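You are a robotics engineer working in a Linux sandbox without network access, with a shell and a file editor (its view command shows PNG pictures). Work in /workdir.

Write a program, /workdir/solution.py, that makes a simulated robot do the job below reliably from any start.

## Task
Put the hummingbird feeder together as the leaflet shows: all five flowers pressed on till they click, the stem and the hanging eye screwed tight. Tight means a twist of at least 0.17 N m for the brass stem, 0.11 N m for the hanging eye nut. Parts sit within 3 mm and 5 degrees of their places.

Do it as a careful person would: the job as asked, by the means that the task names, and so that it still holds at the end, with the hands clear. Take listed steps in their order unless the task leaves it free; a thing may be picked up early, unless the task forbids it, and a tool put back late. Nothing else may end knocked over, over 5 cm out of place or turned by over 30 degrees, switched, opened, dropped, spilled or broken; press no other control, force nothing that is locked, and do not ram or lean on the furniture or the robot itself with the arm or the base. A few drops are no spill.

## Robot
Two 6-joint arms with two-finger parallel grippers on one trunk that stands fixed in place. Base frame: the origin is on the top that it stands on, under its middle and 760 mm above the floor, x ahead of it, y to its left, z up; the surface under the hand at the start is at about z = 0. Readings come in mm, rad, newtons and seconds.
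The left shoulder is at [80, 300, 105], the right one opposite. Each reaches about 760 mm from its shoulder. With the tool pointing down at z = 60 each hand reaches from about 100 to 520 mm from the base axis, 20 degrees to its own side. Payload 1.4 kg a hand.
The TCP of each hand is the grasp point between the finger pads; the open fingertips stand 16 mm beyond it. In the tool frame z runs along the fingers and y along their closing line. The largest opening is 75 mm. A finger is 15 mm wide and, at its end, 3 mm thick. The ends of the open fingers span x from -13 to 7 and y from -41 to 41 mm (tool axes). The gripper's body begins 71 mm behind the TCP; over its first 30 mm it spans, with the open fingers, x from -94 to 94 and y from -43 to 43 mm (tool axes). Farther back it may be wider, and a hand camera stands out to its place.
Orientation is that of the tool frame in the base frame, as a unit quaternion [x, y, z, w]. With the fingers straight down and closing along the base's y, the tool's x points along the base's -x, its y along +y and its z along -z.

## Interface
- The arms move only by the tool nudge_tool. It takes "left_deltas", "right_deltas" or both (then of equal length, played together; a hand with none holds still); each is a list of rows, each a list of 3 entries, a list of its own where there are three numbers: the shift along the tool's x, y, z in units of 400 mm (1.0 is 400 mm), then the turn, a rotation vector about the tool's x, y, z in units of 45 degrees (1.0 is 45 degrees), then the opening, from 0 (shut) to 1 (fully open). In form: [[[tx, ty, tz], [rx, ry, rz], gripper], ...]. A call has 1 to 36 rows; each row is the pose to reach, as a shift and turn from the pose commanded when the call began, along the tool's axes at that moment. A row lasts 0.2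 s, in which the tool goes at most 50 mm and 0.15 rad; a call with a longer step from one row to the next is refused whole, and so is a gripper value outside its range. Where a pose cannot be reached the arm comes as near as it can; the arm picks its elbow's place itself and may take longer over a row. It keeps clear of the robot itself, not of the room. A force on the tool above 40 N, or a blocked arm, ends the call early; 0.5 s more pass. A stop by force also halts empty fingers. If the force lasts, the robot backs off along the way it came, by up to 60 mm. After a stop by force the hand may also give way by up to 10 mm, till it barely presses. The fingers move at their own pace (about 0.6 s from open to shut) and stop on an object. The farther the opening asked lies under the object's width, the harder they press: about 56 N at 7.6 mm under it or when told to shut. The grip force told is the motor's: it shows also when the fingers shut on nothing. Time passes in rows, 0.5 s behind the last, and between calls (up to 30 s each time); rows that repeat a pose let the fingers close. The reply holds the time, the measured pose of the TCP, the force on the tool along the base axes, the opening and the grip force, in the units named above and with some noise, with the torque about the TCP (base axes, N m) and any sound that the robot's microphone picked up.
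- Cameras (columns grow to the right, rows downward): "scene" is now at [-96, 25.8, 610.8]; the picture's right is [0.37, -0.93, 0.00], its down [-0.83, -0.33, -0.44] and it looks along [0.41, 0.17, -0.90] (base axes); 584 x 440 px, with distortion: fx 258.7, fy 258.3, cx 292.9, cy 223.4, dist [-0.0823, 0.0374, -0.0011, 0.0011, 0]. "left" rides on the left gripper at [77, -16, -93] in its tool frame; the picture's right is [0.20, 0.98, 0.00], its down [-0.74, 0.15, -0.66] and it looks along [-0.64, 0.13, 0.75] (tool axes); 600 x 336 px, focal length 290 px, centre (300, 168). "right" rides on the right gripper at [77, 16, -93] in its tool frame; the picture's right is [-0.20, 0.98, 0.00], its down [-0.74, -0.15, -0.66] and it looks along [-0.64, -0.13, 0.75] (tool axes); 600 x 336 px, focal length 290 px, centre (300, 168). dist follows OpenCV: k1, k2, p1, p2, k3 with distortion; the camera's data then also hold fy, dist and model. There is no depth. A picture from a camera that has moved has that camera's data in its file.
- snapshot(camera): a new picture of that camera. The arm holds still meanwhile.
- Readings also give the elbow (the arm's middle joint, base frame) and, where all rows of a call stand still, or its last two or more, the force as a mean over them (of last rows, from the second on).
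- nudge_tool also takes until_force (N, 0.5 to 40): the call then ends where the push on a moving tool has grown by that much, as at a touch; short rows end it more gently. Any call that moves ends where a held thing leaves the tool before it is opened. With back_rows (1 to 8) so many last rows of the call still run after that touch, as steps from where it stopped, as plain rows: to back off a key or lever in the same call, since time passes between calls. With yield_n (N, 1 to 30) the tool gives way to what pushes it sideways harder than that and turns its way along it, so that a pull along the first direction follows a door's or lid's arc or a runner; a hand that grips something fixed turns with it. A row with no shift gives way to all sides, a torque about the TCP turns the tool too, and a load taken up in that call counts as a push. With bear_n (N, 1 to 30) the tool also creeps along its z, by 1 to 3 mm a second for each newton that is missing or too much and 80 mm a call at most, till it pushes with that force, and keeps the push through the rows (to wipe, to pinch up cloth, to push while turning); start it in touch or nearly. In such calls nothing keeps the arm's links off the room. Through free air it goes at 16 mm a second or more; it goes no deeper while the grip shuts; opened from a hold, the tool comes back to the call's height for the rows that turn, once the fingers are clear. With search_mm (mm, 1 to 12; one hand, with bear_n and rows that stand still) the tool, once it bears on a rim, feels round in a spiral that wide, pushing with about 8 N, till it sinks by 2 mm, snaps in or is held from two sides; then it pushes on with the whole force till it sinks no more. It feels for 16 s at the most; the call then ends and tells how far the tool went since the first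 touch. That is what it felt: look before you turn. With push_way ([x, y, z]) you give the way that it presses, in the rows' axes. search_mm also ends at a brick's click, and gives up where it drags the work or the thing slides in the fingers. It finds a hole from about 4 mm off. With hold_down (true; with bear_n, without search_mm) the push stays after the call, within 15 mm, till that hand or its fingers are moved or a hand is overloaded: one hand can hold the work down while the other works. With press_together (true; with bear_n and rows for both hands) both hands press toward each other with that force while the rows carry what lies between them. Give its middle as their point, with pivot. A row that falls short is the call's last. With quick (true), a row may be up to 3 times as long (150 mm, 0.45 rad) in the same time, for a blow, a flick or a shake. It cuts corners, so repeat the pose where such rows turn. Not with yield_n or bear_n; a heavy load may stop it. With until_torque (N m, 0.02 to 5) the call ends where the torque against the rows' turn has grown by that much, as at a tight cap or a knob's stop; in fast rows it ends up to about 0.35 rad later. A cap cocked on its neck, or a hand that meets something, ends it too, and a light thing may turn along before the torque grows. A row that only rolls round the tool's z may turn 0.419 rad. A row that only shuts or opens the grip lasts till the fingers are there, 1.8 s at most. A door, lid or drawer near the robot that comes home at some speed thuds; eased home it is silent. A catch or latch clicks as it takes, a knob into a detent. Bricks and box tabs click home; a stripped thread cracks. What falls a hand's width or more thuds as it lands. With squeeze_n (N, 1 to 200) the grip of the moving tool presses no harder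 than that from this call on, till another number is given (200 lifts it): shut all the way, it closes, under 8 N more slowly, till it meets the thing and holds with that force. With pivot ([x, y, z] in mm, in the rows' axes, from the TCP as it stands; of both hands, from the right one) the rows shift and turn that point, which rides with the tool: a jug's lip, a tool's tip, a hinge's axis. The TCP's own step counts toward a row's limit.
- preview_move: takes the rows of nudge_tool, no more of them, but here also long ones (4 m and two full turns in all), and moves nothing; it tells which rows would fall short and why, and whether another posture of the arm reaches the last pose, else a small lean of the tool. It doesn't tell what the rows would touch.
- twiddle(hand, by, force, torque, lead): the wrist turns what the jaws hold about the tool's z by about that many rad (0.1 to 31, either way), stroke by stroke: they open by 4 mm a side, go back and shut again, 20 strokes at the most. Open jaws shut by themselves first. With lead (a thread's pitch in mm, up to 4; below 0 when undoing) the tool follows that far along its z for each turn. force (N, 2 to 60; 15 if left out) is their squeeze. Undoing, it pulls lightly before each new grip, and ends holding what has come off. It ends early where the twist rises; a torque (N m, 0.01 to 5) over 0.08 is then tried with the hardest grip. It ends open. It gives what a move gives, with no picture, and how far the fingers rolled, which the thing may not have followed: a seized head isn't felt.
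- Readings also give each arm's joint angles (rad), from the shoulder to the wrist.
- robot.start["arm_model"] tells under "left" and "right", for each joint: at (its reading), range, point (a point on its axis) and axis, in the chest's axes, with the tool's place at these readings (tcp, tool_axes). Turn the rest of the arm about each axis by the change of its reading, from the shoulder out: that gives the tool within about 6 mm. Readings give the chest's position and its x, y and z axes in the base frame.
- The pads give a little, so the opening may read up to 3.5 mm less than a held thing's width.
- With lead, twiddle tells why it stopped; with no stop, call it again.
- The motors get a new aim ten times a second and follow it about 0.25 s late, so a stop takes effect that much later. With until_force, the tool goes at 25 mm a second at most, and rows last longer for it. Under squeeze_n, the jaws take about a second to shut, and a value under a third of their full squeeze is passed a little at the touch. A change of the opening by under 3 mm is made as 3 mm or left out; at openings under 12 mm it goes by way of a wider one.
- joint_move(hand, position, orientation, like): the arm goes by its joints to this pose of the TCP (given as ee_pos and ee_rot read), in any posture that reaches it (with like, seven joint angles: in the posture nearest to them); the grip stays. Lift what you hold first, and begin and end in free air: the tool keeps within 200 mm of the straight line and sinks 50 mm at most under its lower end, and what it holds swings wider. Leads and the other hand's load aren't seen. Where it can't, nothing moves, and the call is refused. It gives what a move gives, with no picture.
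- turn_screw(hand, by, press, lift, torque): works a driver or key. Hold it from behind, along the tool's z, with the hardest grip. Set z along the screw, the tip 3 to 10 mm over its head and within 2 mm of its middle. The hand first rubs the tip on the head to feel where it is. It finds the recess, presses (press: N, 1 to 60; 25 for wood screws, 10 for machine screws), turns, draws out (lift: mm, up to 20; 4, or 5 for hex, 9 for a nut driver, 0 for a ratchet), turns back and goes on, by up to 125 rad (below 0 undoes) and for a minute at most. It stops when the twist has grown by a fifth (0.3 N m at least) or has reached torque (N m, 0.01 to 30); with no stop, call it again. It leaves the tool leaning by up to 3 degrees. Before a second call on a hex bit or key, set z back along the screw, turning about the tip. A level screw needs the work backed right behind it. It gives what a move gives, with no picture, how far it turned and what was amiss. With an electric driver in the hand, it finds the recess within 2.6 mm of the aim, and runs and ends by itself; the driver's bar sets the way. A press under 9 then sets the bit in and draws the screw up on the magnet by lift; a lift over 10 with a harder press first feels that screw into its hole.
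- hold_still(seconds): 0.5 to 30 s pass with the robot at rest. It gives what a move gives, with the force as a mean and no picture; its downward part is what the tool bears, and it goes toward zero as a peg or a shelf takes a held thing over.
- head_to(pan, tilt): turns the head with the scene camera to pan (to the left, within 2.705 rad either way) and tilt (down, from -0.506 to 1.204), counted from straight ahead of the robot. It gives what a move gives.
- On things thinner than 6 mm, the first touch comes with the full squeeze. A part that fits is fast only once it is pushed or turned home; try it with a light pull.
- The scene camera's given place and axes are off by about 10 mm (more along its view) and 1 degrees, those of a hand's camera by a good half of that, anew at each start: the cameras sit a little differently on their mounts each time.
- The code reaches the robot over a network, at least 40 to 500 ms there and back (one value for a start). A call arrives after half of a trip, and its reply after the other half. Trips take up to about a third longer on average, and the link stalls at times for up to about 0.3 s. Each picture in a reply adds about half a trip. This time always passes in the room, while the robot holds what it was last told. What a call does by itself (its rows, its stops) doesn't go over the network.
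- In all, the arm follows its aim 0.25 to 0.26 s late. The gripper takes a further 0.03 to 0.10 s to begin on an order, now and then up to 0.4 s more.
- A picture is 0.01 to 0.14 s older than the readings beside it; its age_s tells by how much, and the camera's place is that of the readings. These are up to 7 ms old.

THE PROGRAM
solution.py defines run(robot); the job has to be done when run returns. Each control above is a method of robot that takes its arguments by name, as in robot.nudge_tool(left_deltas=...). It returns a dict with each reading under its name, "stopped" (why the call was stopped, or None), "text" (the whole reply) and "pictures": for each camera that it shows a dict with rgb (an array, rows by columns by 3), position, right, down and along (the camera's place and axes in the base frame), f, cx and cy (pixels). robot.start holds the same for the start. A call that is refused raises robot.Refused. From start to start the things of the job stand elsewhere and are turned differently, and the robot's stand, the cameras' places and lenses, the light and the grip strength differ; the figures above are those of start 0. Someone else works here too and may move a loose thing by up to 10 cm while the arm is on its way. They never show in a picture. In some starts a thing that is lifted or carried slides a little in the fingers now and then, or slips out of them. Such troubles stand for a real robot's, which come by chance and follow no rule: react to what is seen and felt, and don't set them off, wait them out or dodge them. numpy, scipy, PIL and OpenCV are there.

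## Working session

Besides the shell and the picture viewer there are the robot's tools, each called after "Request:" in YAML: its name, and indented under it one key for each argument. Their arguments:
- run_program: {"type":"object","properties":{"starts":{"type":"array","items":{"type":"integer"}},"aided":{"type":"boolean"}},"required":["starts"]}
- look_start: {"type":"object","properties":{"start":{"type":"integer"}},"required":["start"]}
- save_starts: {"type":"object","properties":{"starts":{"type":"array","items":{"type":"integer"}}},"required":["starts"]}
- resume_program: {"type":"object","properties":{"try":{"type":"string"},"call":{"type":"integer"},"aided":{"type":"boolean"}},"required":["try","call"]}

Start 0 reads:
time: 0.0
left_ee_pos: [396.9, 294.7, 103.1]
left_ee_rot: [0.0, 1.0, -0.003, -0.008]
left_ft_force: [0.1, -0.5, 0.7]
left_moment: [0.03, 0.01, -0.02]
left_opening: 75.0
left_grip_force: 0.0
left_joint angles: [0.01, 0.44, 0.0, 1.377, 1.34, 1.564, 0.01]
left_elbow: [192.0, 299.0, 344.2]
right_ee_pos: [394.9, -295.1, 121.6]
right_ee_rot: [-0.001, 1.0, 0.004, -0.017]
right_ft_force: [0.5, 0.6, 0.3]
right_moment: [0.02, 0.0, -0.02]
right_opening: 75.0
right_grip_force: 0.0
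right_joint angles: [0.01, 0.452, 0.0, 1.288, 1.436, 1.562, 0.007]
right_elbow: [194.9, -299.0, 342.0]
chest position: [-0.0, 0.1, 105.0]
chest axes: [[1.0, 0.0, 0.0], [0.0, 1.0, 0.0], [0.0, 0.0, 1.0]]
head pan, tilt: [0.382, 1.112]
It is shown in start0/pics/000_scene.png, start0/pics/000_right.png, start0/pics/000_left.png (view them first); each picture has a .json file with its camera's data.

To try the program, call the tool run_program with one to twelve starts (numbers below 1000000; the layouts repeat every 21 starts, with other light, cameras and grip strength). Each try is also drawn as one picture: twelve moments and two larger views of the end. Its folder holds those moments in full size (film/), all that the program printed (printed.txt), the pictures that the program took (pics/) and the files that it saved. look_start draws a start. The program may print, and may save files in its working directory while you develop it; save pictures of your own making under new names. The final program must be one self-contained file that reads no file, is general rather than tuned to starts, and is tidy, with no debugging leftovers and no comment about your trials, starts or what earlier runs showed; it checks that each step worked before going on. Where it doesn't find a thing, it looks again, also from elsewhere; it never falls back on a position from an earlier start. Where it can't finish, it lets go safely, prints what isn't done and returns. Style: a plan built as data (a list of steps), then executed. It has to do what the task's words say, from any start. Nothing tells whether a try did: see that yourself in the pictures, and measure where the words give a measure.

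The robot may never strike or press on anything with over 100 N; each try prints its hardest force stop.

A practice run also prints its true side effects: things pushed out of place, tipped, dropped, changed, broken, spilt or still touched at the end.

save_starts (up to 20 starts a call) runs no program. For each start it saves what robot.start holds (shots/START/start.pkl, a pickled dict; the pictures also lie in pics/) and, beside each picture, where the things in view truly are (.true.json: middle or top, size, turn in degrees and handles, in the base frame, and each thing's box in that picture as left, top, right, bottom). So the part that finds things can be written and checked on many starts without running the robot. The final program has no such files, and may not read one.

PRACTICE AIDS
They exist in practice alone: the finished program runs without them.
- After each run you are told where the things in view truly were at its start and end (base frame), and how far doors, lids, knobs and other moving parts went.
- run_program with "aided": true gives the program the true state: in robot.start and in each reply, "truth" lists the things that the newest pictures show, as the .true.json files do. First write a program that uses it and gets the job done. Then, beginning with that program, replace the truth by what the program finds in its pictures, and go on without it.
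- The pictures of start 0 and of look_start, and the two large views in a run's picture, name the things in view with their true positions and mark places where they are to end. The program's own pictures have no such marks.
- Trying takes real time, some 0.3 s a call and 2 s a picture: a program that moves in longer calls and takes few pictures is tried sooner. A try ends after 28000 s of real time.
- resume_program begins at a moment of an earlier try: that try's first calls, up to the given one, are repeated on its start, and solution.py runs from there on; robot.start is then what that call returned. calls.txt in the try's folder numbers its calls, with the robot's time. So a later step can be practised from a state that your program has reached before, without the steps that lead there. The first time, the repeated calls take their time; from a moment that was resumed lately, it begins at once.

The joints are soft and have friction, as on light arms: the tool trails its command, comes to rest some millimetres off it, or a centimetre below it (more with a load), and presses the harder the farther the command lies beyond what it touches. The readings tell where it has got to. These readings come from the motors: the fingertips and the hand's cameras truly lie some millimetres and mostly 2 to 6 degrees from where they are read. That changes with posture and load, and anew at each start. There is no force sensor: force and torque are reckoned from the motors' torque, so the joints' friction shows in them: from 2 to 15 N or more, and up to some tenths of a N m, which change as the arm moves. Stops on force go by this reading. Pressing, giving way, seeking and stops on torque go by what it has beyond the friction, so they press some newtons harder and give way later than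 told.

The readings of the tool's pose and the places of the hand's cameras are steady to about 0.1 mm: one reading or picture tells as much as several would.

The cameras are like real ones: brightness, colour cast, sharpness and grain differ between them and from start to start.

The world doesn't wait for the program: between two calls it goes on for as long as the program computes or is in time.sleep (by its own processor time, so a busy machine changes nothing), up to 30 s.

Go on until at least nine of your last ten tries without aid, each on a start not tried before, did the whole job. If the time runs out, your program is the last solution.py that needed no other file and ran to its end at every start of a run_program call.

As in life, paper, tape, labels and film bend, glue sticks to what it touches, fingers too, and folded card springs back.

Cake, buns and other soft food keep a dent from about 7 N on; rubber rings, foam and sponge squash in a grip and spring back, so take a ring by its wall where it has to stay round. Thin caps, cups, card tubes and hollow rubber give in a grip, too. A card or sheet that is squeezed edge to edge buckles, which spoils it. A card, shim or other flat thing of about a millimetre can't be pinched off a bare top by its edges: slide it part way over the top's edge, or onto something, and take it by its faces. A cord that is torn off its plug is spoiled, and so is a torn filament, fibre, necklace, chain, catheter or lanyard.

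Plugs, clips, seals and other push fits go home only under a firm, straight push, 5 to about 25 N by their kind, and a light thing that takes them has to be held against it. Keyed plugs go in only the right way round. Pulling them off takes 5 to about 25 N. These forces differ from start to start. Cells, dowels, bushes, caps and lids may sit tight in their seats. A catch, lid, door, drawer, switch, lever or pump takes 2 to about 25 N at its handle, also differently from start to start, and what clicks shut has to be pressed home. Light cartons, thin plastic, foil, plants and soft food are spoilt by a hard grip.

```bash
cd /workdir; ls -laR . | head -50; cat start0/pics/*.json; nproc; free -g; python3 -c "import cv2, numpy, scipy; print(cv2.__version__, numpy.__version__, scipy.__version__)"; pip list 2>/dev/null
```

```text
.:
total 16
drwxr-xr-x  4 agent agent 4096 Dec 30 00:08 .
drwxr-xr-x 22 root  root  4096 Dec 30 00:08 ..
drwxr-xr-x  2 agent agent 4096 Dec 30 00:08 pics
drwxr-xr-x  3 agent agent 4096 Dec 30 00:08 start0

./pics:
total 8
drwxr-xr-x 2 agent agent 4096 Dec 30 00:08 .
drwxr-xr-x 4 agent agent 4096 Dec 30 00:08 ..

./start0:
total 12
drwxr-xr-x 3 agent agent 4096 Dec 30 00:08 .
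drwxr-xr-x 4 agent agent 4096 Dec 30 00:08 ..
drwxr-xr-x 2 agent agent 4096 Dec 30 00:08 pics

./start0/pics:
total 844
drwxr-xr-x 2 agent agent   4096 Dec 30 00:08 .
drwxr-xr-x 3 agent agent   4096 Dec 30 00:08 ..
-rw-r--r-- 1 agent agent    194 Jan  1  1970 000_left.json
-rw-r--r-- 1 agent agent 206157 Jan  1  1970 000_left.png
-rw-r--r-- 1 agent agent    196 Jan  1  1970 000_right.json
-rw-r--r-- 1 agent agent 228489 Jan  1  1970 000_right.png
-rw-r--r-- 1 agent agent    273 Jan  1  1970 000_scene.json
-rw-r--r-- 1 agent agent 404567 Jan  1  1970 000_scene.png
{"position": [320.3, 279.9, 196.9], "right": [-0.2038, 0.979, -0.0051], "down": [0.7472, 0.159, 0.6453], "along": [0.6326, 0.1277, -0.7638], "f": 290.2, "cx": 300.0, "cy": 168.0, "age_s": 0.014}{"position": [321.1, -280.4, 217.3], "right": [0.2004, 0.9797, 0.0008], "down": [0.7592, -0.1558, 0.6318], "along": [0.6192, -0.126, -0.7751], "f": 290.2, "cx": 300.0, "cy": 168.0, "age_s": 0.016}{"position": [-96.0, 25.8, 610.8], "right": [0.3734, -0.9277, 0.0], "down": [-0.8319, -0.3349, -0.4425], "along": [0.4105, 0.1652, -0.8968], "f": 258.7, "cx": 292.9, "cy": 223.4, "fy": 258.3, "dist": [-0.0823, 0.0374, -0.0011, 0.0011, 0], "model": "radial", "age_s": 0.018}2
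               total        used        free      shared  buff/cache   available
Mem:               3           0           3           0           0           3
Swap:              0           0           0
4.12.0 2.3.5 1.16.1
```

View /workdir/start0/pics/000_scene.png

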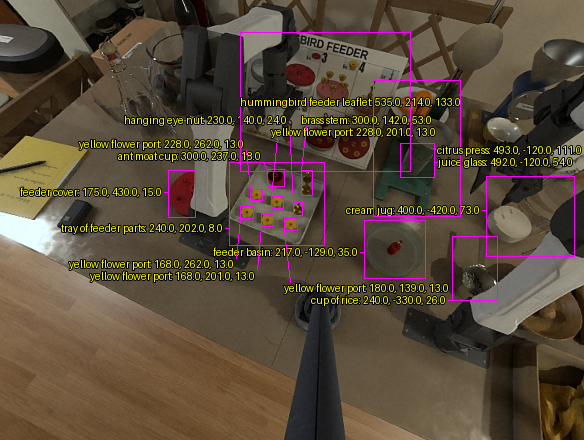

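View /workdir/start0/pics/000_right.png

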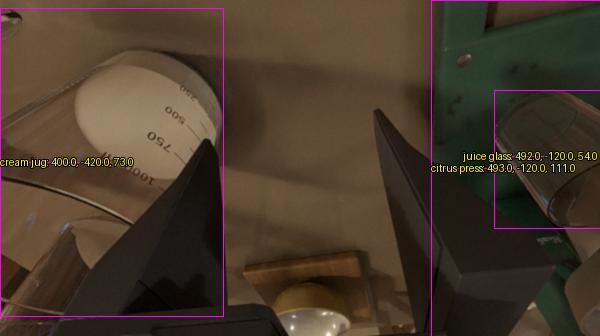

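View /workdir/start0/pics/000_left.png

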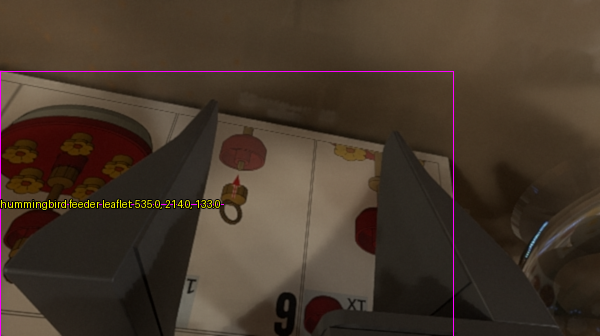

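Request:
save_starts:
  starts: [0,1,2,3,4,5,6,7,8,9,10,11,12,13,14,15,16,17,18,19]

```text
shots/0: start.pkl, pics/000_scene.true.json, pics/000_right.true.json, pics/000_left.true.json
shots/1: start.pkl, pics/000_scene.true.json, pics/000_right.true.json, pics/000_left.true.json
shots/2: start.pkl, pics/000_scene.true.json, pics/000_right.true.json, pics/000_left.true.json
shots/3: start.pkl, pics/000_scene.true.json, pics/000_right.true.json, pics/000_left.true.json
shots/4: start.pkl, pics/000_scene.true.json, pics/000_right.true.json, pics/000_left.true.json
shots/5: start.pkl, pics/000_scene.true.json, pics/000_right.true.json, pics/000_left.true.json
shots/6: start.pkl, pics/000_scene.true.json, pics/000_right.true.json, pics/000_left.true.json
shots/7: start.pkl, pics/000_scene.true.json, pics/000_right.true.json, pics/000_left.true.json
shots/8: start.pkl, pics/000_scene.true.json, pics/000_right.true.json, pics/000_left.true.json
shots/9: start.pkl, pics/000_scene.true.json, pics/000_right.true.json, pics/000_left.true.json
shots/10: start.pkl, pics/000_scene.true.json, pics/000_right.true.json, pics/000_left.true.json
shots/11: start.pkl, pics/000_scene.true.json, pics/000_right.true.json, pics/000_left.true.json
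shots/12: start.pkl, pics/000_scene.true.json, pics/000_right.true.json, pics/000_left.true.json
shots/13: start.pkl, pics/000_scene.true.json, pics/000_right.true.json, pics/000_left.true.json
shots/14: start.pkl, pics/000_scene.true.json, pics/000_right.true.json, pics/000_left.true.json
shots/15: start.pkl, pics/000_scene.true.json, pics/000_right.true.json, pics/000_left.true.json
shots/16: start.pkl, pics/000_scene.true.json, pics/000_right.true.json, pics/000_left.true.json
shots/17: start.pkl, pics/000_scene.true.json, pics/000_right.true.json, pics/000_left.true.json
shots/18: start.pkl, pics/000_scene.true.json, pics/000_right.true.json, pics/000_left.true.json
shots/19: start.pkl, pics/000_scene.true.json, pics/000_right.true.json, pics/000_left.true.json
```

Request:
look_start:
  start: 1

```text
time: 0.0
left_ee_pos: [398.0, 294.1, 114.4]
left_ee_rot: [-0.001, 1.0, -0.005, -0.007]
left_ft_force: [0.1, -0.3, 0.2]
left_moment: [-0.02, 0.02, 0.01]
left_opening: 75.0
left_grip_force: 0.2
left_joint angles: [0.01, 0.443, 0.0, 1.325, 1.386, 1.56, 0.012]
left_elbow: [193.0, 298.8, 342.9]
right_ee_pos: [397.3, -295.1, 119.1]
right_ee_rot: [0.0, 1.0, 0.004, -0.016]
right_ft_force: [-0.6, 0.6, 0.1]
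right_moment: [-0.01, -0.01, -0.01]
right_opening: 75.0
right_grip_force: 0.0
right_joint angles: [0.01, 0.459, 0.0, 1.286, 1.426, 1.564, 0.01]
right_elbow: [197.1, -299.0, 342.1]
chest position: [0.2, -0.1, 105.0]
chest axes: [[1.0, 0.0, 0.0], [0.0, 1.0, 0.0], [0.0, 0.0, 1.0]]
pictures: runs/002_start1/pics/000_scene.png, runs/002_start1/pics/000_right.png, runs/002_start1/pics/000_left.png
```

```bash
cd /workdir; ls -R shots/0 runs; cat shots/0/pics/000_scene.true.json; echo; python3 -c "
import pickle
d=pickle.load(open('shots/0/start.pkl','rb'))
for k,v in d.items():
    if k=='pictures':
        for c,p in v.items():
            print(c,{a:(b.shape if hasattr(b,'shape') else b) for a,b in p.items()})
    else: print(k,v)
"; python3 -m pip list 2>/dev/null; python3 --version; which gcc g++ cc
```

```text
runs:
002_start1

runs/002_start1:
pics

runs/002_start1/pics:
000_left.json
000_left.png
000_right.json
000_right.png
000_scene.json
000_scene.png

shots/0:
pics
start.pkl

shots/0/pics:
000_left.json
000_left.png
000_left.true.json
000_right.json
000_right.png
000_right.true.json
000_scene.json
000_scene.png
000_scene.true.json
{"time_s": 0.0, "things": [{"name": "feeder basin", "centre": [217.0, -129.0, 35.0], "size": [148.0, 148.0, 69.0], "yaw": 30.0, "tilt": 0, "foot_top_z": [0.0, 69.0], "box": [364, 220, 425, 278]}, {"name": "feeder cover", "centre": [175.0, 430.0, 15.0], "size": [158.0, 158.0, 30.0], "yaw": -91.0, "tilt": 0, "foot_top_z": [0.0, 30.0], "box": [168, 170, 195, 217]}, {"name": "ant moat cup", "centre": [300.0, 237.0, 18.0], "size": [46.0, 44.0, 28.0], "yaw": -90.0, "tilt": 0, "foot_top_z": [4.0, 32.0], "box": [267, 169, 284, 186]}, {"name": "yellow flower port", "centre": [168.0, 262.0, 13.0], "size": [32.0, 32.0, 17.0], "yaw": 0.0, "tilt": 0,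 "foot_top_z": [4.0, 21.0], "box": [240, 206, 253, 218]}, {"name": "yellow flower port", "centre": [168.0, 201.0, 13.0], "size": [32.0, 32.0, 17.0], "yaw": 0.0, "tilt": 0, "foot_top_z": [4.0, 21.0], "box": [261, 214, 273, 226]}, {"name": "yellow flower port", "centre": [180.0, 139.0, 13.0], "size": [32.0, 32.0, 17.0], "yaw": -40.0, "tilt": 0, "foot_top_z": [4.0, 21.0], "box": [284, 218, 297, 230]}, {"name": "yellow flower port", "centre": [228.0, 262.0, 13.0], "size": [32.0, 32.0, 17.0], "yaw": 0.0, "tilt": 0, "foot_top_z": [4.0, 21.0], "box": [250, 189, 262, 200]}, {"name": "yellow flower port", "centre": [228.0, 201.0, 13.0], "size": [32.0, 32.0, 17.0], "yaw": 0.0, "tilt": 0, "foot_top_z": [4.0, 21.0], "box": [271, 196, 283, 208]}, {"name": "brass stem", "centre": [300.0, 142.0, 53.0], "size": [25.0, 25.0, 98.0], "yaw": 0.0, "tilt": 0, "foot_top_z": [4.0, 102.0], "box": [301, 170, 312, 195]}, {"name": "hanging eye nut", "centre": [230.0, 140.0, 24.0], "size": [26.0, 24.0, 41.0], "yaw": 0.0, "tilt": 0, "foot_top_z": [4.0, 45.0], "box": [293, 202, 302, 215]}, {"name": "cream jug", "centre": [400.0, -420.0, 73.0], "size": [173.0, 120.0, 145.0], "yaw": -160.0, "tilt": 0, "foot_top_z": [0.0, 145.0], "handles": [[324.0, -447.0, 80.0]], "box": [486, 176, 574, 256]}, {"name": "hummingbird feeder leaflet", "centre": [535.0, 214.0, 133.0], "size": [420.0, 193.0, 265.0], "yaw": -89.0, "tilt": 0, "foot_top_z": [0.0, 265.0], "box": [240, 32, 410, 171]}, {"name": "tray of feeder parts", "centre": [240.0, 202.0, 8.0], "size": [210.0, 210.0, 16.0], "yaw": -90.0, "tilt": 0, "foot_top_z": [0.0, 16.0], "box": [229, 162, 324, 245]}, {"name": "cup of rice", "centre": [240.0, -330.0, 26.0], "size": [165.0, 78.0, 52.0], "yaw": 0.0, "tilt": 0, "foot_top_z": [0.0, 52.0], "handles": [[289.0, -330.0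, 50.0]], "box": [452, 236, 497, 300]}, {"name": "juice glass", "centre": [492.0, -120.0, 54.0], "size": [68.0, 66.0, 80.0], "yaw": -90.0, "tilt": 0, "foot_top_z": [14.0, 94.0], "box": [400, 143, 434, 177]}, {"name": "citrus press", "centre": [493.0, -120.0, 111.0], "size": [150.0, 275.0, 222.0], "yaw": -90.0, "tilt": 0, "foot_top_z": [0.0, 222.0], "box": [373, 80, 460, 216]}]}
stopped None
text time: 0.0
left_ee_pos: [396.9, 294.7, 103.1]
left_ee_rot: [0.0, 1.0, -0.003, -0.008]
left_ft_force: [0.1, -0.5, 0.7]
left_moment: [0.03, 0.01, -0.02]
left_opening: 75.0
left_grip_force: 0.0
left_joint angles: [0.01, 0.44, 0.0, 1.377, 1.34, 1.564, 0.01]
left_elbow: [192.0, 299.0, 344.2]
right_ee_pos: [394.9, -295.1, 121.6]
right_ee_rot: [-0.001, 1.0, 0.004, -0.017]
right_ft_force: [0.5, 0.6, 0.3]
right_moment: [0.02, 0.0, -0.02]
right_opening: 75.0
right_grip_force: 0.0
right_joint angles: [0.01, 0.452, 0.0, 1.288, 1.436, 1.562, 0.007]
right_elbow: [194.9, -299.0, 342.0]
chest position: [-0.0, 0.1, 105.0]
chest axes: [[1.0, 0.0, 0.0], [0.0, 1.0, 0.0], [0.0, 0.0, 1.0]]
head pan, tilt: [0.382, 1.112]
time 0.0
left_ee_pos [396.9, 294.7, 103.1]
left_ee_rot [0.0, 1.0, -0.003, -0.008]
left_ft_force [0.1, -0.5, 0.7]
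left_moment [0.03, 0.01, -0.02]
left_opening 75.0
left_grip_force 0.0
left_joint angles [0.01, 0.44, 0.0, 1.377, 1.34, 1.564, 0.01]
left_elbow [192.0, 299.0, 344.2]
right_ee_pos [394.9, -295.1, 121.6]
right_ee_rot [-0.001, 1.0, 0.004, -0.017]
right_ft_force [0.5, 0.6, 0.3]
right_moment [0.02, 0.0, -0.02]
right_opening 75.0
right_grip_force 0.0
right_joint angles [0.01, 0.452, 0.0, 1.288, 1.436, 1.562, 0.007]
right_elbow [194.9, -299.0, 342.0]
chest position [-0.0, 0.1, 105.0]
chest axes [[1.0, 0.0, 0.0], [0.0, 1.0, 0.0], [0.0, 0.0, 1.0]]
head pan, tilt [0.382, 1.112]
scene {'position': (3,), 'right': (3,), 'down': (3,), 'along': (3,), 'f': 258.7, 'cx': 292.9, 'cy': 223.4, 'fy': 258.3, 'dist': (5,), 'model': 'radial', 'age_s': 0.018, 'rgb': (440, 584, 3)}
right {'position': (3,), 'right': (3,), 'down': (3,), 'along': (3,), 'f': 290.2, 'cx': 300.0, 'cy': 168.0, 'age_s': 0.016, 'rgb': (336, 600, 3)}
left {'position': (3,), 'right': (3,), 'down': (3,), 'along': (3,), 'f': 290.2, 'cx': 300.0, 'cy': 168.0, 'age_s': 0.014, 'rgb': (336, 600, 3)}
arm_model {'left': {'at': [0.01047, 0.43965, 0.00017, 1.37654, 1.34129, 1.56382, 0.01082], 'range': [[-2.58309, 3.01942], [-1.53589, 2.05949], [0.0, 0.0], [0.03491, 3.05433], [-1.53589, 1.53589], [0.03491, 3.10669], [-2.05949, 2.05949]], 'point': [[60.0, 300.0, -40.9], [80.0, 299.8, 0.0], [80.0, 299.8, 0.0], [192.3, 298.6, 238.9], [444.6, 296.0, 237.6], [482.9, 295.6, 163.0], [442.8, 295.8, 128.3]], 'axis': [[0.0, 0.0, -1.0], [0.0104, 0.9999, 0.0], [0.0, 0.0, 0.0], [0.0104, 0.9999, 0.0], [0.0104, 0.9999, 0.0], [0.9998, -0.0104, -0.0158], [0.0159, 0.0069, 0.9999]], 'slides': [False, False, False, False, False, False, False], 'tcp': [396.8, 294.8, -1.9], 'tool_axes': [[-0.9999, -0.0004, 0.0159], [-0.0005, 1.0, -0.0069], [-0.0159, -0.0069,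 -0.9999]]}, 'right': {'at': [0.0096, 0.45239, 0.0, 1.28753, 1.43553, 1.5619, 0.00716], 'range': [[-2.58309, 3.01942], [-1.53589, 2.05949], [0.0, 0.0], [0.03491, 3.05433], [-1.53589, 1.53589], [0.03491, 3.10669], [-2.05949, 2.05949]], 'point': [[60.0, -300.0, -40.9], [80.0, -299.8, 0.0], [80.0, -299.8, 0.0], [195.4, -298.7, 237.5], [447.0, -296.2, 255.3], [484.0, -295.9, 180.0], [443.3, -296.0, 146.1]], 'axis': [[0.0, 0.0, 1.0], [-0.0097, 1.0, 0.0], [0.0, 0.0, 0.0], [-0.0097, 1.0, 0.0], [-0.0097, 1.0, 0.0], [-0.9994, -0.0097, 0.034], [-0.0341, 0.0086, -0.9994]], 'slides': [False, False, False, False, False, False, False], 'tcp': [394.8, -295.0, 16.7], 'tool_axes': [[-0.9994, -0.0026, 0.0341], [-0.0023, 1.0, 0.0087], [-0.0341, 0.0086, -0.9994]]}}
Python 3.13.15which: no gcc in (/usr/local/sbin:/usr/local/bin:/usr/sbin:/usr/bin:/sbin:/bin)
which: no g++ in (/usr/local/sbin:/usr/local/bin:/usr/sbin:/usr/bin:/sbin:/bin)
which: no cc in (/usr/local/sbin:/usr/local/bin:/usr/sbin:/usr/bin:/sbin:/bin)
```

View /workdir/runs/002_start1/pics/000_scene.png

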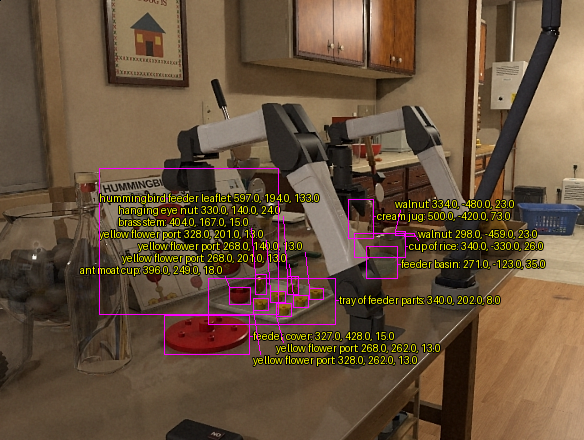

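```bash
cd /workdir; mkdir -p tools view; cat > tools/overview.py <<'E'
import pickle, json, numpy as np, cv2
ims=[]
for s in range(20):
    d=pickle.load(open(f'shots/{s}/start.pkl','rb'))
    p=d['pictures']['scene'] if 'pictures' in d else d['scene']
    print('---',s,'cam',np.round(p['position']),np.round(p['along'],2),p['f'],p['rgb'].shape,p.get('model'),d.get('head pan, tilt'), d['left_ee_pos'],d['right_ee_pos'], list(d.keys())[-5:])
    t=json.load(open(f'shots/{s}/pics/000_scene.true.json'))
    for th in t['things']:
        print('    ',th['name'],th['centre'],th['size'],th['yaw'],th['tilt'],th['foot_top_z'])
    im=cv2.resize(p['rgb'][:,:,::-1],(584,440)).copy()
    cv2.putText(im,str(s),(5,25),0,1,(0,255,0),2)
    ims.append(im)
for k in range(0,20,6):
    g=ims[k:k+6]
    while len(g)<6: g.append(np.zeros_like(ims[0]))
    cv2.imwrite(f'view/ov{k//6}.png',np.vstack([np.hstack(g[:3]),np.hstack(g[3:])]))
E
python3 tools/overview.py | cut -c1-220 | grep -v "yellow flower"
```

```text
--- 0 cam [-96.  26. 611.] [ 0.41  0.17 -0.9 ] 258.7 (440, 584, 3) radial [0.382, 1.112] [396.9, 294.7, 103.1] [394.9, -295.1, 121.6] ['chest position', 'chest axes', 'head pan, tilt', 'pictures', 'arm_model']
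     feeder basin [217.0, -129.0, 35.0] [148.0, 148.0, 69.0] 30.0 0 [0.0, 69.0]
     feeder cover [175.0, 430.0, 15.0] [158.0, 158.0, 30.0] -91.0 0 [0.0, 30.0]
     ant moat cup [300.0, 237.0, 18.0] [46.0, 44.0, 28.0] -90.0 0 [4.0, 32.0]
     brass stem [300.0, 142.0, 53.0] [25.0, 25.0, 98.0] 0.0 0 [4.0, 102.0]
     hanging eye nut [230.0, 140.0, 24.0] [26.0, 24.0, 41.0] 0.0 0 [4.0, 45.0]
     cream jug [400.0, -420.0, 73.0] [173.0, 120.0, 145.0] -160.0 0 [0.0, 145.0]
     hummingbird feeder leaflet [535.0, 214.0, 133.0] [420.0, 193.0, 265.0] -89.0 0 [0.0, 265.0]
     tray of feeder parts [240.0, 202.0, 8.0] [210.0, 210.0, 16.0] -90.0 0 [0.0, 16.0]
     cup of rice [240.0, -330.0, 26.0] [165.0, 78.0, 52.0] 0.0 0 [0.0, 52.0]
     juice glass [492.0, -120.0, 54.0] [68.0, 66.0, 80.0] -90.0 0 [14.0, 94.0]
     citrus press [493.0, -120.0, 111.0] [150.0, 275.0, 222.0] -90.0 0 [0.0, 222.0]
--- 1 cam [-348. 1118.  386.] [ 0.54 -0.81 -0.21] 541.8 (440, 584, 3) radial None [398.0, 294.1, 114.4] [397.3, -295.1, 119.1] ['right_elbow', 'chest position', 'chest axes', 'pictures', 'arm_model']
     feeder basin [271.0, -123.0, 35.0] [148.0, 148.0, 69.0] 151.0 0 [0.0, 69.0]
     feeder cover [327.0, 428.0, 15.0] [158.0, 158.0, 30.0] -93.0 0 [0.0, 30.0]
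     ant moat cup [396.0, 249.0, 18.0] [46.0, 44.0, 28.0] 64.0 0 [4.0, 32.0]
     brass stem [404.0, 167.0, 15.0] [25.0, 25.0, 98.0] 125.0 92 [1.0, 30.0]
     hanging eye nut [330.0, 140.0, 24.0] [26.0, 24.0, 41.0] 0.0 0 [4.0, 45.0]
     cup of rice [340.0, -330.0, 26.0] [165.0, 78.0, 52.0] 0.0 0 [0.0, 52.0]
     tray of feeder parts [340.0, 202.0, 8.0] [210.0, 210.0, 16.0] -90.0 0 [0.0, 16.0]
     cream jug [500.0, -420.0, 73.0] [173.0, 120.0, 145.0] -160.0 0 [0.0, 145.0]
     walnut [298.0, -459.0, 23.0] [40.0, 32.0, 32.0] -150.0 0 [7.0, 39.0]
     hummingbird feeder leaflet [597.0, 194.0, 133.0] [420.0, 193.0, 265.0] -97.0 0 [0.0, 265.0]
     walnut [334.0, -480.0, 23.0] [40.0, 32.0, 32.0] 90.0 0 [7.0, 39.0]
--- 2 cam [-82.  28. 625.] [ 0.56  0.21 -0.8 ] 253.8 (440, 584, 3) radial [0.351, 0.93] [396.6, 294.7, 107.5] [398.3, -294.7, 118.8] ['chest position', 'chest axes', 'head pan, tilt', 'pictures', 'arm_model']
     feeder basin [336.0, -116.0, 35.0] [148.0, 148.0, 69.0] 100.0 0 [0.0, 69.0]
     feeder cover [293.0, 447.0, 15.0] [158.0, 158.0, 30.0] 165.0 0 [0.0, 30.0]
     ant moat cup [394.0, 275.0, 18.0] [46.0, 44.0, 28.0] -64.0 0 [4.0, 32.0]
     brass stem [395.0, 172.0, 15.0] [25.0, 25.0, 98.0] -120.0 92 [1.0, 30.0]
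     hanging eye nut [401.0, 115.0, 16.0] [26.0, 24.0, 41.0] -96.0 90 [4.0, 28.0]
     cup of rice [340.0, -330.0, 26.0] [165.0, 78.0, 52.0] 0.0 0 [0.0, 52.0]
     tray of feeder parts [340.0, 202.0, 8.0] [210.0, 210.0, 16.0] -90.0 0 [0.0, 16.0]
     cream jug [500.0, -420.0, 73.0] [173.0, 120.0, 145.0] -160.0 0 [0.0, 145.0]
     hummingbird feeder leaflet [594.0, 208.0, 133.0] [420.0, 193.0, 265.0] -88.0 0 [0.0, 265.0]
     walnut [334.0, -480.0, 23.0] [40.0, 32.0, 32.0] 90.0 0 [7.0, 39.0]
     nut bowl [310.0, -480.0, 21.0] [160.0, 156.0, 42.0] 0.0 0 [0.0, 42.0]
--- 3 cam [-769. 1702.  995.] [ 0.52 -0.75 -0.41] 541.8 (440, 584, 3) radial None [396.3, 294.9, 112.3] [396.1, -295.4, 119.1] ['right_elbow', 'chest position', 'chest axes', 'pictures', 'arm_model']
     feeder basin [332.0, -73.0, 35.0] [148.0, 148.0, 69.0] 172.0 0 [0.0, 69.0]
     feeder cover [325.0, 421.0, 15.0] [158.0, 158.0, 30.0] -96.0 0 [0.0, 30.0]
     ant moat cup [392.0, 227.0, 18.0] [46.0, 44.0, 28.0] 158.0 0 [4.0, 32.0]
     brass stem [400.0, 142.0, 53.0] [25.0, 25.0, 98.0] 0.0 0 [4.0, 102.0]
     hanging eye nut [330.0, 140.0, 24.0] [26.0, 24.0, 41.0] 0.0 0 [4.0, 45.0]
     cup of rice [340.0, -330.0, 26.0] [165.0, 78.0, 52.0] 0.0 0 [0.0, 52.0]
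     tray of feeder parts [340.0, 202.0, 8.0] [210.0, 210.0, 16.0] -90.0 0 [0.0, 16.0]
     cream jug [500.0, -420.0, 73.0] [173.0, 120.0, 145.0] -160.0 0 [0.0, 145.0]
     hummingbird feeder leaflet [567.0, 210.0, 133.0] [420.0, 193.0, 265.0] -89.0 0 [0.0, 265.0]
     walnut [298.0, -459.0, 23.0] [40.0, 32.0, 32.0] -150.0 0 [7.0, 39.0]
     walnut [334.0, -480.0, 23.0] [40.0, 32.0, 32.0] 90.0 0 [7.0, 39.0]
--- 4 cam [ -907. -4216.   870.] [ 0.02  0.84 -0.55] 332.3 (440, 584, 3) radial None [392.1, 294.4, 113.6] [397.3, -294.4, 118.5] ['right_elbow', 'chest position', 'chest axes', 'pictures', 'arm_model']
     feeder basin [320.0, -123.0, 35.0] [148.0, 148.0, 69.0] 50.0 0 [0.0, 69.0]
     feeder cover [297.0, 447.0, 15.0] [158.0, 158.0, 30.0] 106.0 0 [0.0, 30.0]
     ant moat cup [398.0, 269.0, 18.0] [46.0, 44.0, 28.0] -68.0 0 [4.0, 32.0]
     brass stem [400.0, 142.0, 53.0] [25.0, 25.0, 98.0] 0.0 0 [4.0, 102.0]
     cup of rice [340.0, -330.0, 26.0] [165.0, 78.0, 52.0] 0.0 0 [0.0, 52.0]
     tray of feeder parts [340.0, 202.0, 8.0] [210.0, 210.0, 16.0] -90.0 0 [0.0, 16.0]
     cream jug [500.0, -420.0, 73.0] [173.0, 120.0, 145.0] -160.0 0 [0.0, 145.0]
     walnut [298.0, -459.0, 23.0] [40.0, 32.0, 32.0] -150.0 0 [7.0, 39.0]
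     walnut [334.0, -480.0, 23.0] [40.0, 32.0, 32.0] 90.0 0 [7.0, 39.0]
     nut bowl [310.0, -480.0, 21.0] [160.0, 156.0, 42.0] 0.0 0 [0.0, 42.0]
     hummingbird feeder leaflet [618.0, 208.0, 133.0] [420.0, 193.0, 265.0] -84.0 0 [0.0, 265.0]
     juice glass [592.0, -120.0, 54.0] [68.0, 66.0, 80.0] -90.0 0 [14.0, 94.0]
     citrus press [593.0, -120.0, 111.0] [150.0, 275.0, 222.0] -90.0 0 [0.0, 222.0]
     glass water bottle [385.0, 615.0, 153.0] [86.0, 86.0, 305.0] 20.0 0 [0.0, 305.0]
     glass globe vase [555.0, 575.0, 122.0] [246.0, 240.0, 245.0] 0.0 0 [0.0, 245.0]
--- 5 cam [-1249.  2714.  1280.] [ 0.48 -0.8  -0.35] 541.8 (440, 584, 3) radial None [396.4, 294.8, 112.5] [396.7, -295.5, 119.6] ['right_elbow', 'chest position', 'chest axes', 'pictures', 'arm_model']
     feeder basin [315.0, -95.0, 35.0] [148.0, 148.0, 69.0] 164.0 0 [0.0, 69.0]
     feeder cover [324.0, 429.0, 15.0] [158.0, 158.0, 30.0] -88.0 0 [0.0, 30.0]
     ant moat cup [400.0, 237.0, 18.0] [46.0, 44.0, 28.0] -90.0 0 [4.0, 32.0]
     brass stem [400.0, 142.0, 53.0] [25.0, 25.0, 98.0] 0.0 0 [4.0, 102.0]
     cup of rice [340.0, -330.0, 26.0] [165.0, 78.0, 52.0] 0.0 0 [0.0, 52.0]
     tray of feeder parts [340.0, 202.0, 8.0] [210.0, 210.0, 16.0] -90.0 0 [0.0, 16.0]
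     cream jug [500.0, -420.0, 73.0] [173.0, 120.0, 145.0] -160.0 0 [0.0, 145.0]
     walnut [334.0, -480.0, 23.0] [40.0, 32.0, 32.0] 90.0 0 [7.0, 39.0]
     nut bowl [310.0, -480.0, 21.0] [160.0, 156.0, 42.0] 0.0 0 [0.0, 42.0]
     hummingbird feeder leaflet [613.0, 199.0, 133.0] [420.0, 193.0, 265.0] -88.0 0 [0.0, 265.0]
     juice glass [592.0, -120.0, 54.0] [68.0, 66.0, 80.0] -90.0 0 [14.0, 94.0]
     citrus press [593.0, -120.0, 111.0] [150.0, 275.0, 222.0] -90.0 0 [0.0, 222.0]
     glass water bottle [385.0, 615.0, 153.0] [86.0, 86.0, 305.0] 20.0 0 [0.0, 305.0]
     glass globe vase [555.0, 575.0, 122.0] [246.0, 240.0, 245.0] 0.0 0 [0.0, 245.0]
     nutcracker [385.0, -650.0, 39.0] [120.0, 250.0, 78.0] -90.0 0 [0.0, 78.0]Traceback (most recent call last):
  File "/workdir/tools/overview.py", line 9, in <module>
    print('    ',th['name'],th['centre'],th['size'],th['yaw'],th['tilt'],th['foot_top_z'])
                                         ~~^^^^^^^^
KeyError: 'size'
```

```bash
cd /workdir; cat > tools/overview.py <<'E'
import pickle, json, numpy as np, cv2, os
ims=[]
for s in range(21):
    if not os.path.exists(f'shots/{s}'): continue
    d=pickle.load(open(f'shots/{s}/start.pkl','rb'))
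    p=d['pictures']['scene']
    print('---',s,'cam',np.round(p['position']),np.round(p['along'],2),p['f'],d.get('head pan, tilt'), 'hand f',d['pictures']['left']['f'],d['pictures']['left']['rgb'].shape, d['chest position'])
    seen={}
    for c in ('scene','left','right'):
        t=json.load(open(f'shots/{s}/pics/000_{c}.true.json'))
        for th in t['things']:
            seen[(th['name'],tuple(th.get('centre',[])))]=th
    for (n,c),th in sorted(seen.items()):
        if n.split()[0] in('feeder','ant','brass','hanging','tray','hummingbird'):
            print('    ',n[:12],c,th.get('yaw'),th.get('tilt'),end=';')
    print()
    print('     fl',[(c,th.get('tilt')) for (n,c),th in sorted(seen.items()) if n.startswith('yellow')])
    im=cv2.resize(p['rgb'][:,:,::-1],(584,440)).copy()
    cv2.putText(im,str(s),(5,25),0,1,(0,255,0),2)
    ims.append(im)
for k in range(0,21,6):
    g=ims[k:k+6]
    while len(g)<6: g.append(np.zeros_like(ims[0]))
    cv2.imwrite(f'view/ov{k//6}.png',np.vstack([np.hstack(g[:3]),np.hstack(g[3:])]))
E
python3 tools/overview.py | sed 's/\.0,/,/g; s/\.0)/)/g; s/\.0 / /g'
```

```text
--- 0 cam [-96.  26. 611.] [ 0.41  0.17 -0.9 ] 258.7 [0.382, 1.112] hand f 290.2 (336, 600, 3) [-0, 0.1, 105.0]
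     ant moat cup (300, 237, 18) -90 0;     brass stem (300, 142, 53) 0 0;     feeder basin (217, -129, 35) 30 0;     feeder cover (175, 430, 15) -91 0;     hanging eye  (230, 140, 24) 0 0;     hummingbird  (535, 214, 133) -89 0;     tray of feed (240, 202, 8) -90 0;
     fl [((168, 201, 13), 0), ((168, 262, 13), 0), ((180, 139, 13), 0), ((228, 201, 13), 0), ((228, 262, 13), 0)]
--- 1 cam [-348. 1118.  386.] [ 0.54 -0.81 -0.21] 541.8 None hand f 290.2 (336, 600, 3) [0.2, -0.1, 105.0]
     ant moat cup (396, 249, 18) 64 0;     brass stem (404, 167, 15) 125 92;     feeder basin (271, -123, 35) 151 0;     feeder cover (327, 428, 15) -93 0;     hanging eye  (330, 140, 24) 0 0;     hummingbird  (597, 194, 133) -97 0;     tray of feed (340, 202, 8) -90 0;
     fl [((268, 140, 13), 0), ((268, 201, 13), 0), ((268, 262, 13), 0), ((328, 201, 13), 0), ((328, 262, 13), 0)]
--- 2 cam [-82.  28. 625.] [ 0.56  0.21 -0.8 ] 253.8 [0.351, 0.93] hand f 290.2 (336, 600, 3) [-0.1, 0, 105.0]
     ant moat cup (394, 275, 18) -64 0;     brass stem (395, 172, 15) -120 92;     feeder basin (336, -116, 35) 100 0;     feeder cover (293, 447, 15) 165 0;     hanging eye  (401, 115, 16) -96 90;     hummingbird  (594, 208, 133) -88 0;     tray of feed (340, 202, 8) -90 0;
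     fl [((268, 140, 13), 0), ((268, 201, 13), 0), ((268, 262, 13), 0), ((322, 275, 13), 0), ((328, 201, 13), 0)]
--- 3 cam [-769. 1702.  995.] [ 0.52 -0.75 -0.41] 541.8 None hand f 290.2 (336, 600, 3) [0, -0.2, 105.1]
     ant moat cup (392, 227, 18) 158 0;     brass stem (400, 142, 53) 0 0;     feeder basin (332, -73, 35) 172 0;     feeder cover (325, 421, 15) -96 0;     hanging eye  (330, 140, 24) 0 0;     hummingbird  (567, 210, 133) -89 0;     tray of feed (340, 202, 8) -90 0;
     fl [((268, 140, 13), 0), ((268, 201, 13), 0), ((275, 288, 13), 0), ((328, 201, 13), 0), ((328, 262, 13), 0)]
--- 4 cam [ -907. -4216.   870.] [ 0.02  0.84 -0.55] 332.3 None hand f 290.2 (336, 600, 3) [0.1, 0.1, 105.1]
     ant moat cup (398, 269, 18) -68 0;     brass stem (400, 142, 53) 0 0;     feeder basin (320, -123, 35) 50 0;     feeder cover (297, 447, 15) 106 0;     hummingbird  (618, 208, 133) -84 0;     tray of feed (340, 202, 8) -90 0;
     fl [((393, 204, 13), 0)]
--- 5 cam [-1249.  2714.  1280.] [ 0.48 -0.8  -0.35] 541.8 None hand f 290.2 (336, 600, 3) [0.1, 0.1, 105.0]
     ant moat cup (400, 237, 18) -90 0;     brass stem (400, 142, 53) 0 0;     feeder basin (315, -95, 35) 164 0;     feeder cover (324, 429, 15) -88 0;     hummingbird  (613, 199, 133) -88 0;     tray of feed (340, 202, 8) -90 0;
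     fl []
--- 6 cam [-662. 2361.  437.] [ 0.39 -0.92 -0.11] 541.8 None hand f 290.2 (336, 600, 3) [-0.1, -0, 105.0]
     ant moat cup (400, 237, 18) -90 0;     brass stem (400, 142, 53) 0 0;     feeder basin (331, -137, 35) -45 0;     feeder cover (317, 421, 15) 95 0;     hanging eye  (330, 140, 24) 0 0;     hummingbird  (583, 208, 133) -87 0;     tray of feed (340, 202, 8) -90 0;
     fl [((268, 201, 13), 0), ((268, 262, 13), 0), ((269, 126, 13), 0), ((328, 262, 13), 0)]
--- 7 cam [-83.  34. 626.] [ 0.56  0.25 -0.79] 249.3 [0.412, 0.911] hand f 290.2 (336, 600, 3) [-0.1, 0.1, 105.0]
     ant moat cup (400, 237, 18) -90 0;     brass stem (400, 142, 53) 0 0;     feeder basin (344, -86, 35) -89 0;     feeder cover (321, 417, 15) -97 0;     hanging eye  (330, 140, 24) 0 0;     hummingbird  (589, 190, 133) -97 0;     tray of feed (340, 202, 8) -90 0;
     fl [((268, 140, 13), 0), ((268, 201, 13), 0), ((268, 262, 13), 0), ((328, 201, 13), 0), ((328, 262, 13), 0)]
--- 8 cam [-811. 1454.  502.] [ 0.61 -0.77 -0.2 ] 541.8 None hand f 290.2 (336, 600, 3) [0, 0.1, 105.1]
     ant moat cup (405, 212, 18) -81 0;     brass stem (400, 142, 53) 0 0;     feeder basin (278, -118, 35) 110 0;     feeder cover (319, 447, 15) -106 0;     hanging eye  (318, 129, 16) -80 90;     hummingbird  (571, 214, 133) -88 0;     tray of feed (340, 202, 8) -90 0;
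     fl [((268, 140, 13), 0), ((268, 201, 13), 0), ((273, 285, 13), 0), ((327, 280, 13), 0), ((328, 201, 13), 0)]
--- 9 cam [-991. 2140. 1198.] [ 0.48 -0.78 -0.4 ] 541.8 None hand f 290.2 (336, 600, 3) [0.1, -0.1, 105.1]
     ant moat cup (350, 237, 18) -90 0;     brass stem (337, 170, 15) -20 92;     feeder basin (263, -142, 35) 5 0;     feeder cover (284, 421, 15) -89 0;     hanging eye  (280, 140, 24) 0 0;     hummingbird  (552, 211, 133) -82 0;     tray of feed (290, 202, 8) -90 0;
     fl [((218, 201, 13), 0), ((218, 262, 13), 0), ((278, 201, 13), 0), ((278, 262, 13), 0)]
--- 10 cam [-76.  20. 629.] [ 0.62  0.15 -0.77] 248.4 [0.232, 0.874] hand f 290.2 (336, 600, 3) [0.1, -0.1, 104.9]
     ant moat cup (397, 216, 18) -49 0;     brass stem (400, 142, 53) 0 0;     feeder basin (272, -150, 35) 167 0;     feeder cover (337, 411, 15) -89 0;     hanging eye  (354, 135, 16) 127 90;     hummingbird  (613, 212, 133) -84 0;     tray of feed (340, 202, 8) -90 0;
     fl [((268, 140, 13), 0), ((268, 201, 13), 0), ((268, 262, 13), 0), ((328, 201, 13), 0), ((328, 262, 13), 0)]
--- 11 cam [-92.  19. 612.] [ 0.45  0.12 -0.89] 275.5 [0.271, 1.087] hand f 290.2 (336, 600, 3) [-0, -0, 104.9]
     ant moat cup (300, 237, 18) -90 0;     brass stem (294, 163, 15) 64 92;     feeder basin (185, -134, 35) 66 0;     feeder cover (218, 435, 15) -94 0;     hanging eye  (230, 140, 24) 0 0;     hummingbird  (512, 219, 133) -90 0;     tray of feed (240, 202, 8) -90 0;
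     fl [((167, 112, 13), 0), ((168, 201, 13), 0), ((168, 262, 13), 0), ((220, 269, 13), 0), ((228, 201, 13), 0)]
--- 12 cam [-84.  11. 618.] [ 0.53  0.07 -0.85] 259.3 [0.14, 1.009] hand f 290.2 (336, 600, 3) [-0, -0, 105.0]
     ant moat cup (400, 237, 18) -90 0;     brass stem (400, 142, 53) 0 0;     feeder basin (308, -121, 35) -72 0;     feeder cover (309, 429, 15) -101 0;     hanging eye  (330, 140, 24) 0 0;     hummingbird  (596, 213, 133) -86 0;     tray of feed (340, 202, 8) -90 0;
     fl [((268, 140, 13), 0), ((268, 201, 13), 0), ((268, 262, 13), 0), ((328, 201, 13), 0), ((328, 262, 13), 0)]
--- 13 cam [-87.  21. 618.] [ 0.5   0.15 -0.85] 253.9 [0.283, 1.021] hand f 290.2 (336, 600, 3) [-0, 0.1, 105.2]
     ant moat cup (406, 212, 18) -63 0;     brass stem (400, 142, 53) 0 0;     feeder basin (302, -139, 35) -60 0;     feeder cover (309, 410, 15) -3 0;     hanging eye  (330, 140, 24) 0 0;     hummingbird  (604, 199, 133) -92 0;     tray of feed (340, 202, 8) -90 0;
     fl [((268, 140, 13), 0), ((268, 201, 13), 0), ((268, 262, 13), 0), ((321, 249, 13), 0), ((375, 277, 13), 0)]
--- 14 cam [-532. 1415.  656.] [ 0.51 -0.8  -0.32] 541.8 None hand f 290.2 (336, 600, 3) [0, -0, 105.0]
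     ant moat cup (400, 237, 18) -90 0;     brass stem (400, 142, 53) 0 0;     feeder basin (265, -91, 35) -144 0;     feeder cover (300, 431, 15) 96 0;     hanging eye  (350, 123, 16) 122 90;     hummingbird  (573, 222, 133) -91 0;     tray of feed (340, 202, 8) -90 0;
     fl [((268, 140, 13), 0), ((268, 201, 13), 0), ((268, 262, 13), 0), ((328, 201, 13), 0), ((339, 253, 13), 0)]
--- 15 cam [-88.  19. 616.] [ 0.49  0.13 -0.86] 301.5 [0.26, 1.037] hand f 290.2 (336, 600, 3) [0.2, 0, 105.1]
     ant moat cup (400, 237, 18) -90 0;     brass stem (407, 189, 16) 20 91;     feeder basin (293, -133, 35) 12 0;     feeder cover (316, 440, 15) 171 0;     hanging eye  (330, 140, 24) 0 0;     hummingbird  (618, 204, 133) -84 0;     tray of feed (340, 202, 8) -90 0;
     fl [((268, 140, 13), 0), ((268, 262, 13), 0), ((316, 183, 13), 0), ((328, 262, 13), 0), ((397, 118, 13), 0)]
--- 16 cam [-1070.  1794.   530.] [ 0.63 -0.76 -0.17] 541.8 None hand f 290.2 (336, 600, 3) [-0, 0.2, 105.0]
     ant moat cup (401, 215, 18) -92 0;     brass stem (370, 166, 15) 104 92;     feeder basin (325, -132, 35) -9 0;     feeder cover (316, 425, 15) -79 0;     hanging eye  (328, 121, 24) -2 0;     hummingbird  (589, 213, 133) -85 0;     tray of feed (339, 182, 8) -92 0;
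     fl [((267, 184, 13), 0), ((269, 245, 13), 0), ((327, 182, 13), 0), ((329, 243, 13), 0)]
--- 17 cam [-1144.  1809.   475.] [ 0.65 -0.74 -0.14] 541.8 None hand f 290.2 (336, 600, 3) [-0, -0.1, 105.0]
     ant moat cup (407, 270, 18) -159 0;     brass stem (400, 142, 53) 0 0;     feeder basin (331, -95, 35) 174 0;     feeder cover (282, 443, 15) -12 0;     hanging eye  (322, 128, 16) 109 90;     hummingbird  (606, 206, 133) -91 0;     tray of feed (340, 202, 8) -90 0;
     fl [((268, 140, 13), 0), ((268, 201, 13), 0), ((268, 262, 13), 0), ((328, 262, 13), 0), ((343, 193, 13), 0)]
--- 18 cam [-87.  20. 617.] [ 0.49  0.13 -0.86] 281.1 [0.264, 1.033] hand f 290.2 (336, 600, 3) [-0, 0.1, 104.8]
     ant moat cup (408, 214, 18) -52 0;     brass stem (405, 141, 53) 4 0;     feeder basin (273, -94, 35) 3 0;     feeder cover (313, 428, 15) -90 0;     hanging eye  (336, 135, 24) 4 0;     hummingbird  (599, 189, 133) -87 0;     tray of feed (341, 197, 8) -86 0;
     fl [((265, 252, 13), 0), ((269, 191, 13), 0), ((273, 131, 13), 0), ((325, 256, 13), 0), ((329, 195, 13), 0)]
--- 19 cam [-1246.  2698.  1307.] [ 0.47 -0.81 -0.36] 541.8 None hand f 290.2 (336, 600, 3) [0.1, 0.1, 104.9]
     ant moat cup (350, 237, 18) -90 0;     brass stem (350, 142, 53) 0 0;     feeder basin (293, -99, 35) 161 0;     feeder cover (269, 411, 15) -94 0;     hummingbird  (556, 207, 133) -86 0;     tray of feed (290, 202, 8) -90 0;
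     fl [((218, 262, 13), 0)]
```

Request:
save_starts:
  starts: [20]

```text
shots/20: start.pkl, pics/000_scene.true.json, pics/000_right.true.json, pics/000_left.true.json
```

```bash
cd /workdir; python3 tools/overview.py | sed 's/\.0,/,/g; s/\.0)/)/g; s/\.0 / /g' | tail -3; cat shots/5/pics/000_scene.true.json | python3 -c "
import json,sys
for t in json.load(sys.stdin)['things']: print(t['name'], t.get('centre'), t.get('size'), [k for k in t if k not in ('name','centre','size','yaw','tilt','foot_top_z','box')], t.get('top'))"
```

```text
--- 20 cam [-808. 1458.  476.] [ 0.62 -0.76 -0.19] 541.8 None hand f 290.2 (336, 600, 3) [0.1, 0.1, 105.0]
     ant moat cup (350, 237, 18) -90 0;     brass stem (350, 142, 53) 0 0;     feeder basin (264, -117, 35) -160 0;     feeder cover (253, 433, 15) -20 0;     hanging eye  (280, 140, 24) 0 0;     hummingbird  (537, 202, 133) -91 0;     tray of feed (290, 202, 8) -90 0;
     fl [((218, 201, 13), 0), ((218, 262, 13), 0), ((278, 201, 13), 0), ((278, 262, 13), 0)]
feeder basin [315.0, -95.0, 35.0] [148.0, 148.0, 69.0] [] None
feeder cover [324.0, 429.0, 15.0] [158.0, 158.0, 30.0] [] None
ant moat cup [400.0, 237.0, 18.0] [46.0, 44.0, 28.0] [] None
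brass stem [400.0, 142.0, 53.0] [25.0, 25.0, 98.0] [] None
cup of rice [340.0, -330.0, 26.0] [165.0, 78.0, 52.0] ['handles'] None
tray of feeder parts [340.0, 202.0, 8.0] [210.0, 210.0, 16.0] [] None
cream jug [500.0, -420.0, 73.0] [173.0, 120.0, 145.0] ['handles'] None
walnut [334.0, -480.0, 23.0] [40.0, 32.0, 32.0] [] None
nut bowl [310.0, -480.0, 21.0] [160.0, 156.0, 42.0] [] None
hummingbird feeder leaflet [613.0, 199.0, 133.0] [420.0, 193.0, 265.0] [] None
juice glass [592.0, -120.0, 54.0] [68.0, 66.0, 80.0] [] None
citrus press [593.0, -120.0, 111.0] [150.0, 275.0, 222.0] [] None
glass water bottle [385.0, 615.0, 153.0] [86.0, 86.0, 305.0] [] None
glass globe vase [555.0, 575.0, 122.0] [246.0, 240.0, 245.0] [] None
nutcracker [385.0, -650.0, 39.0] [120.0, 250.0, 78.0] [] None
nutcracker lever [515.0, -650.0, 200.0] None ['handles', 'moves', 'axis', 'pivot', 'now', 'shut_open'] None
```

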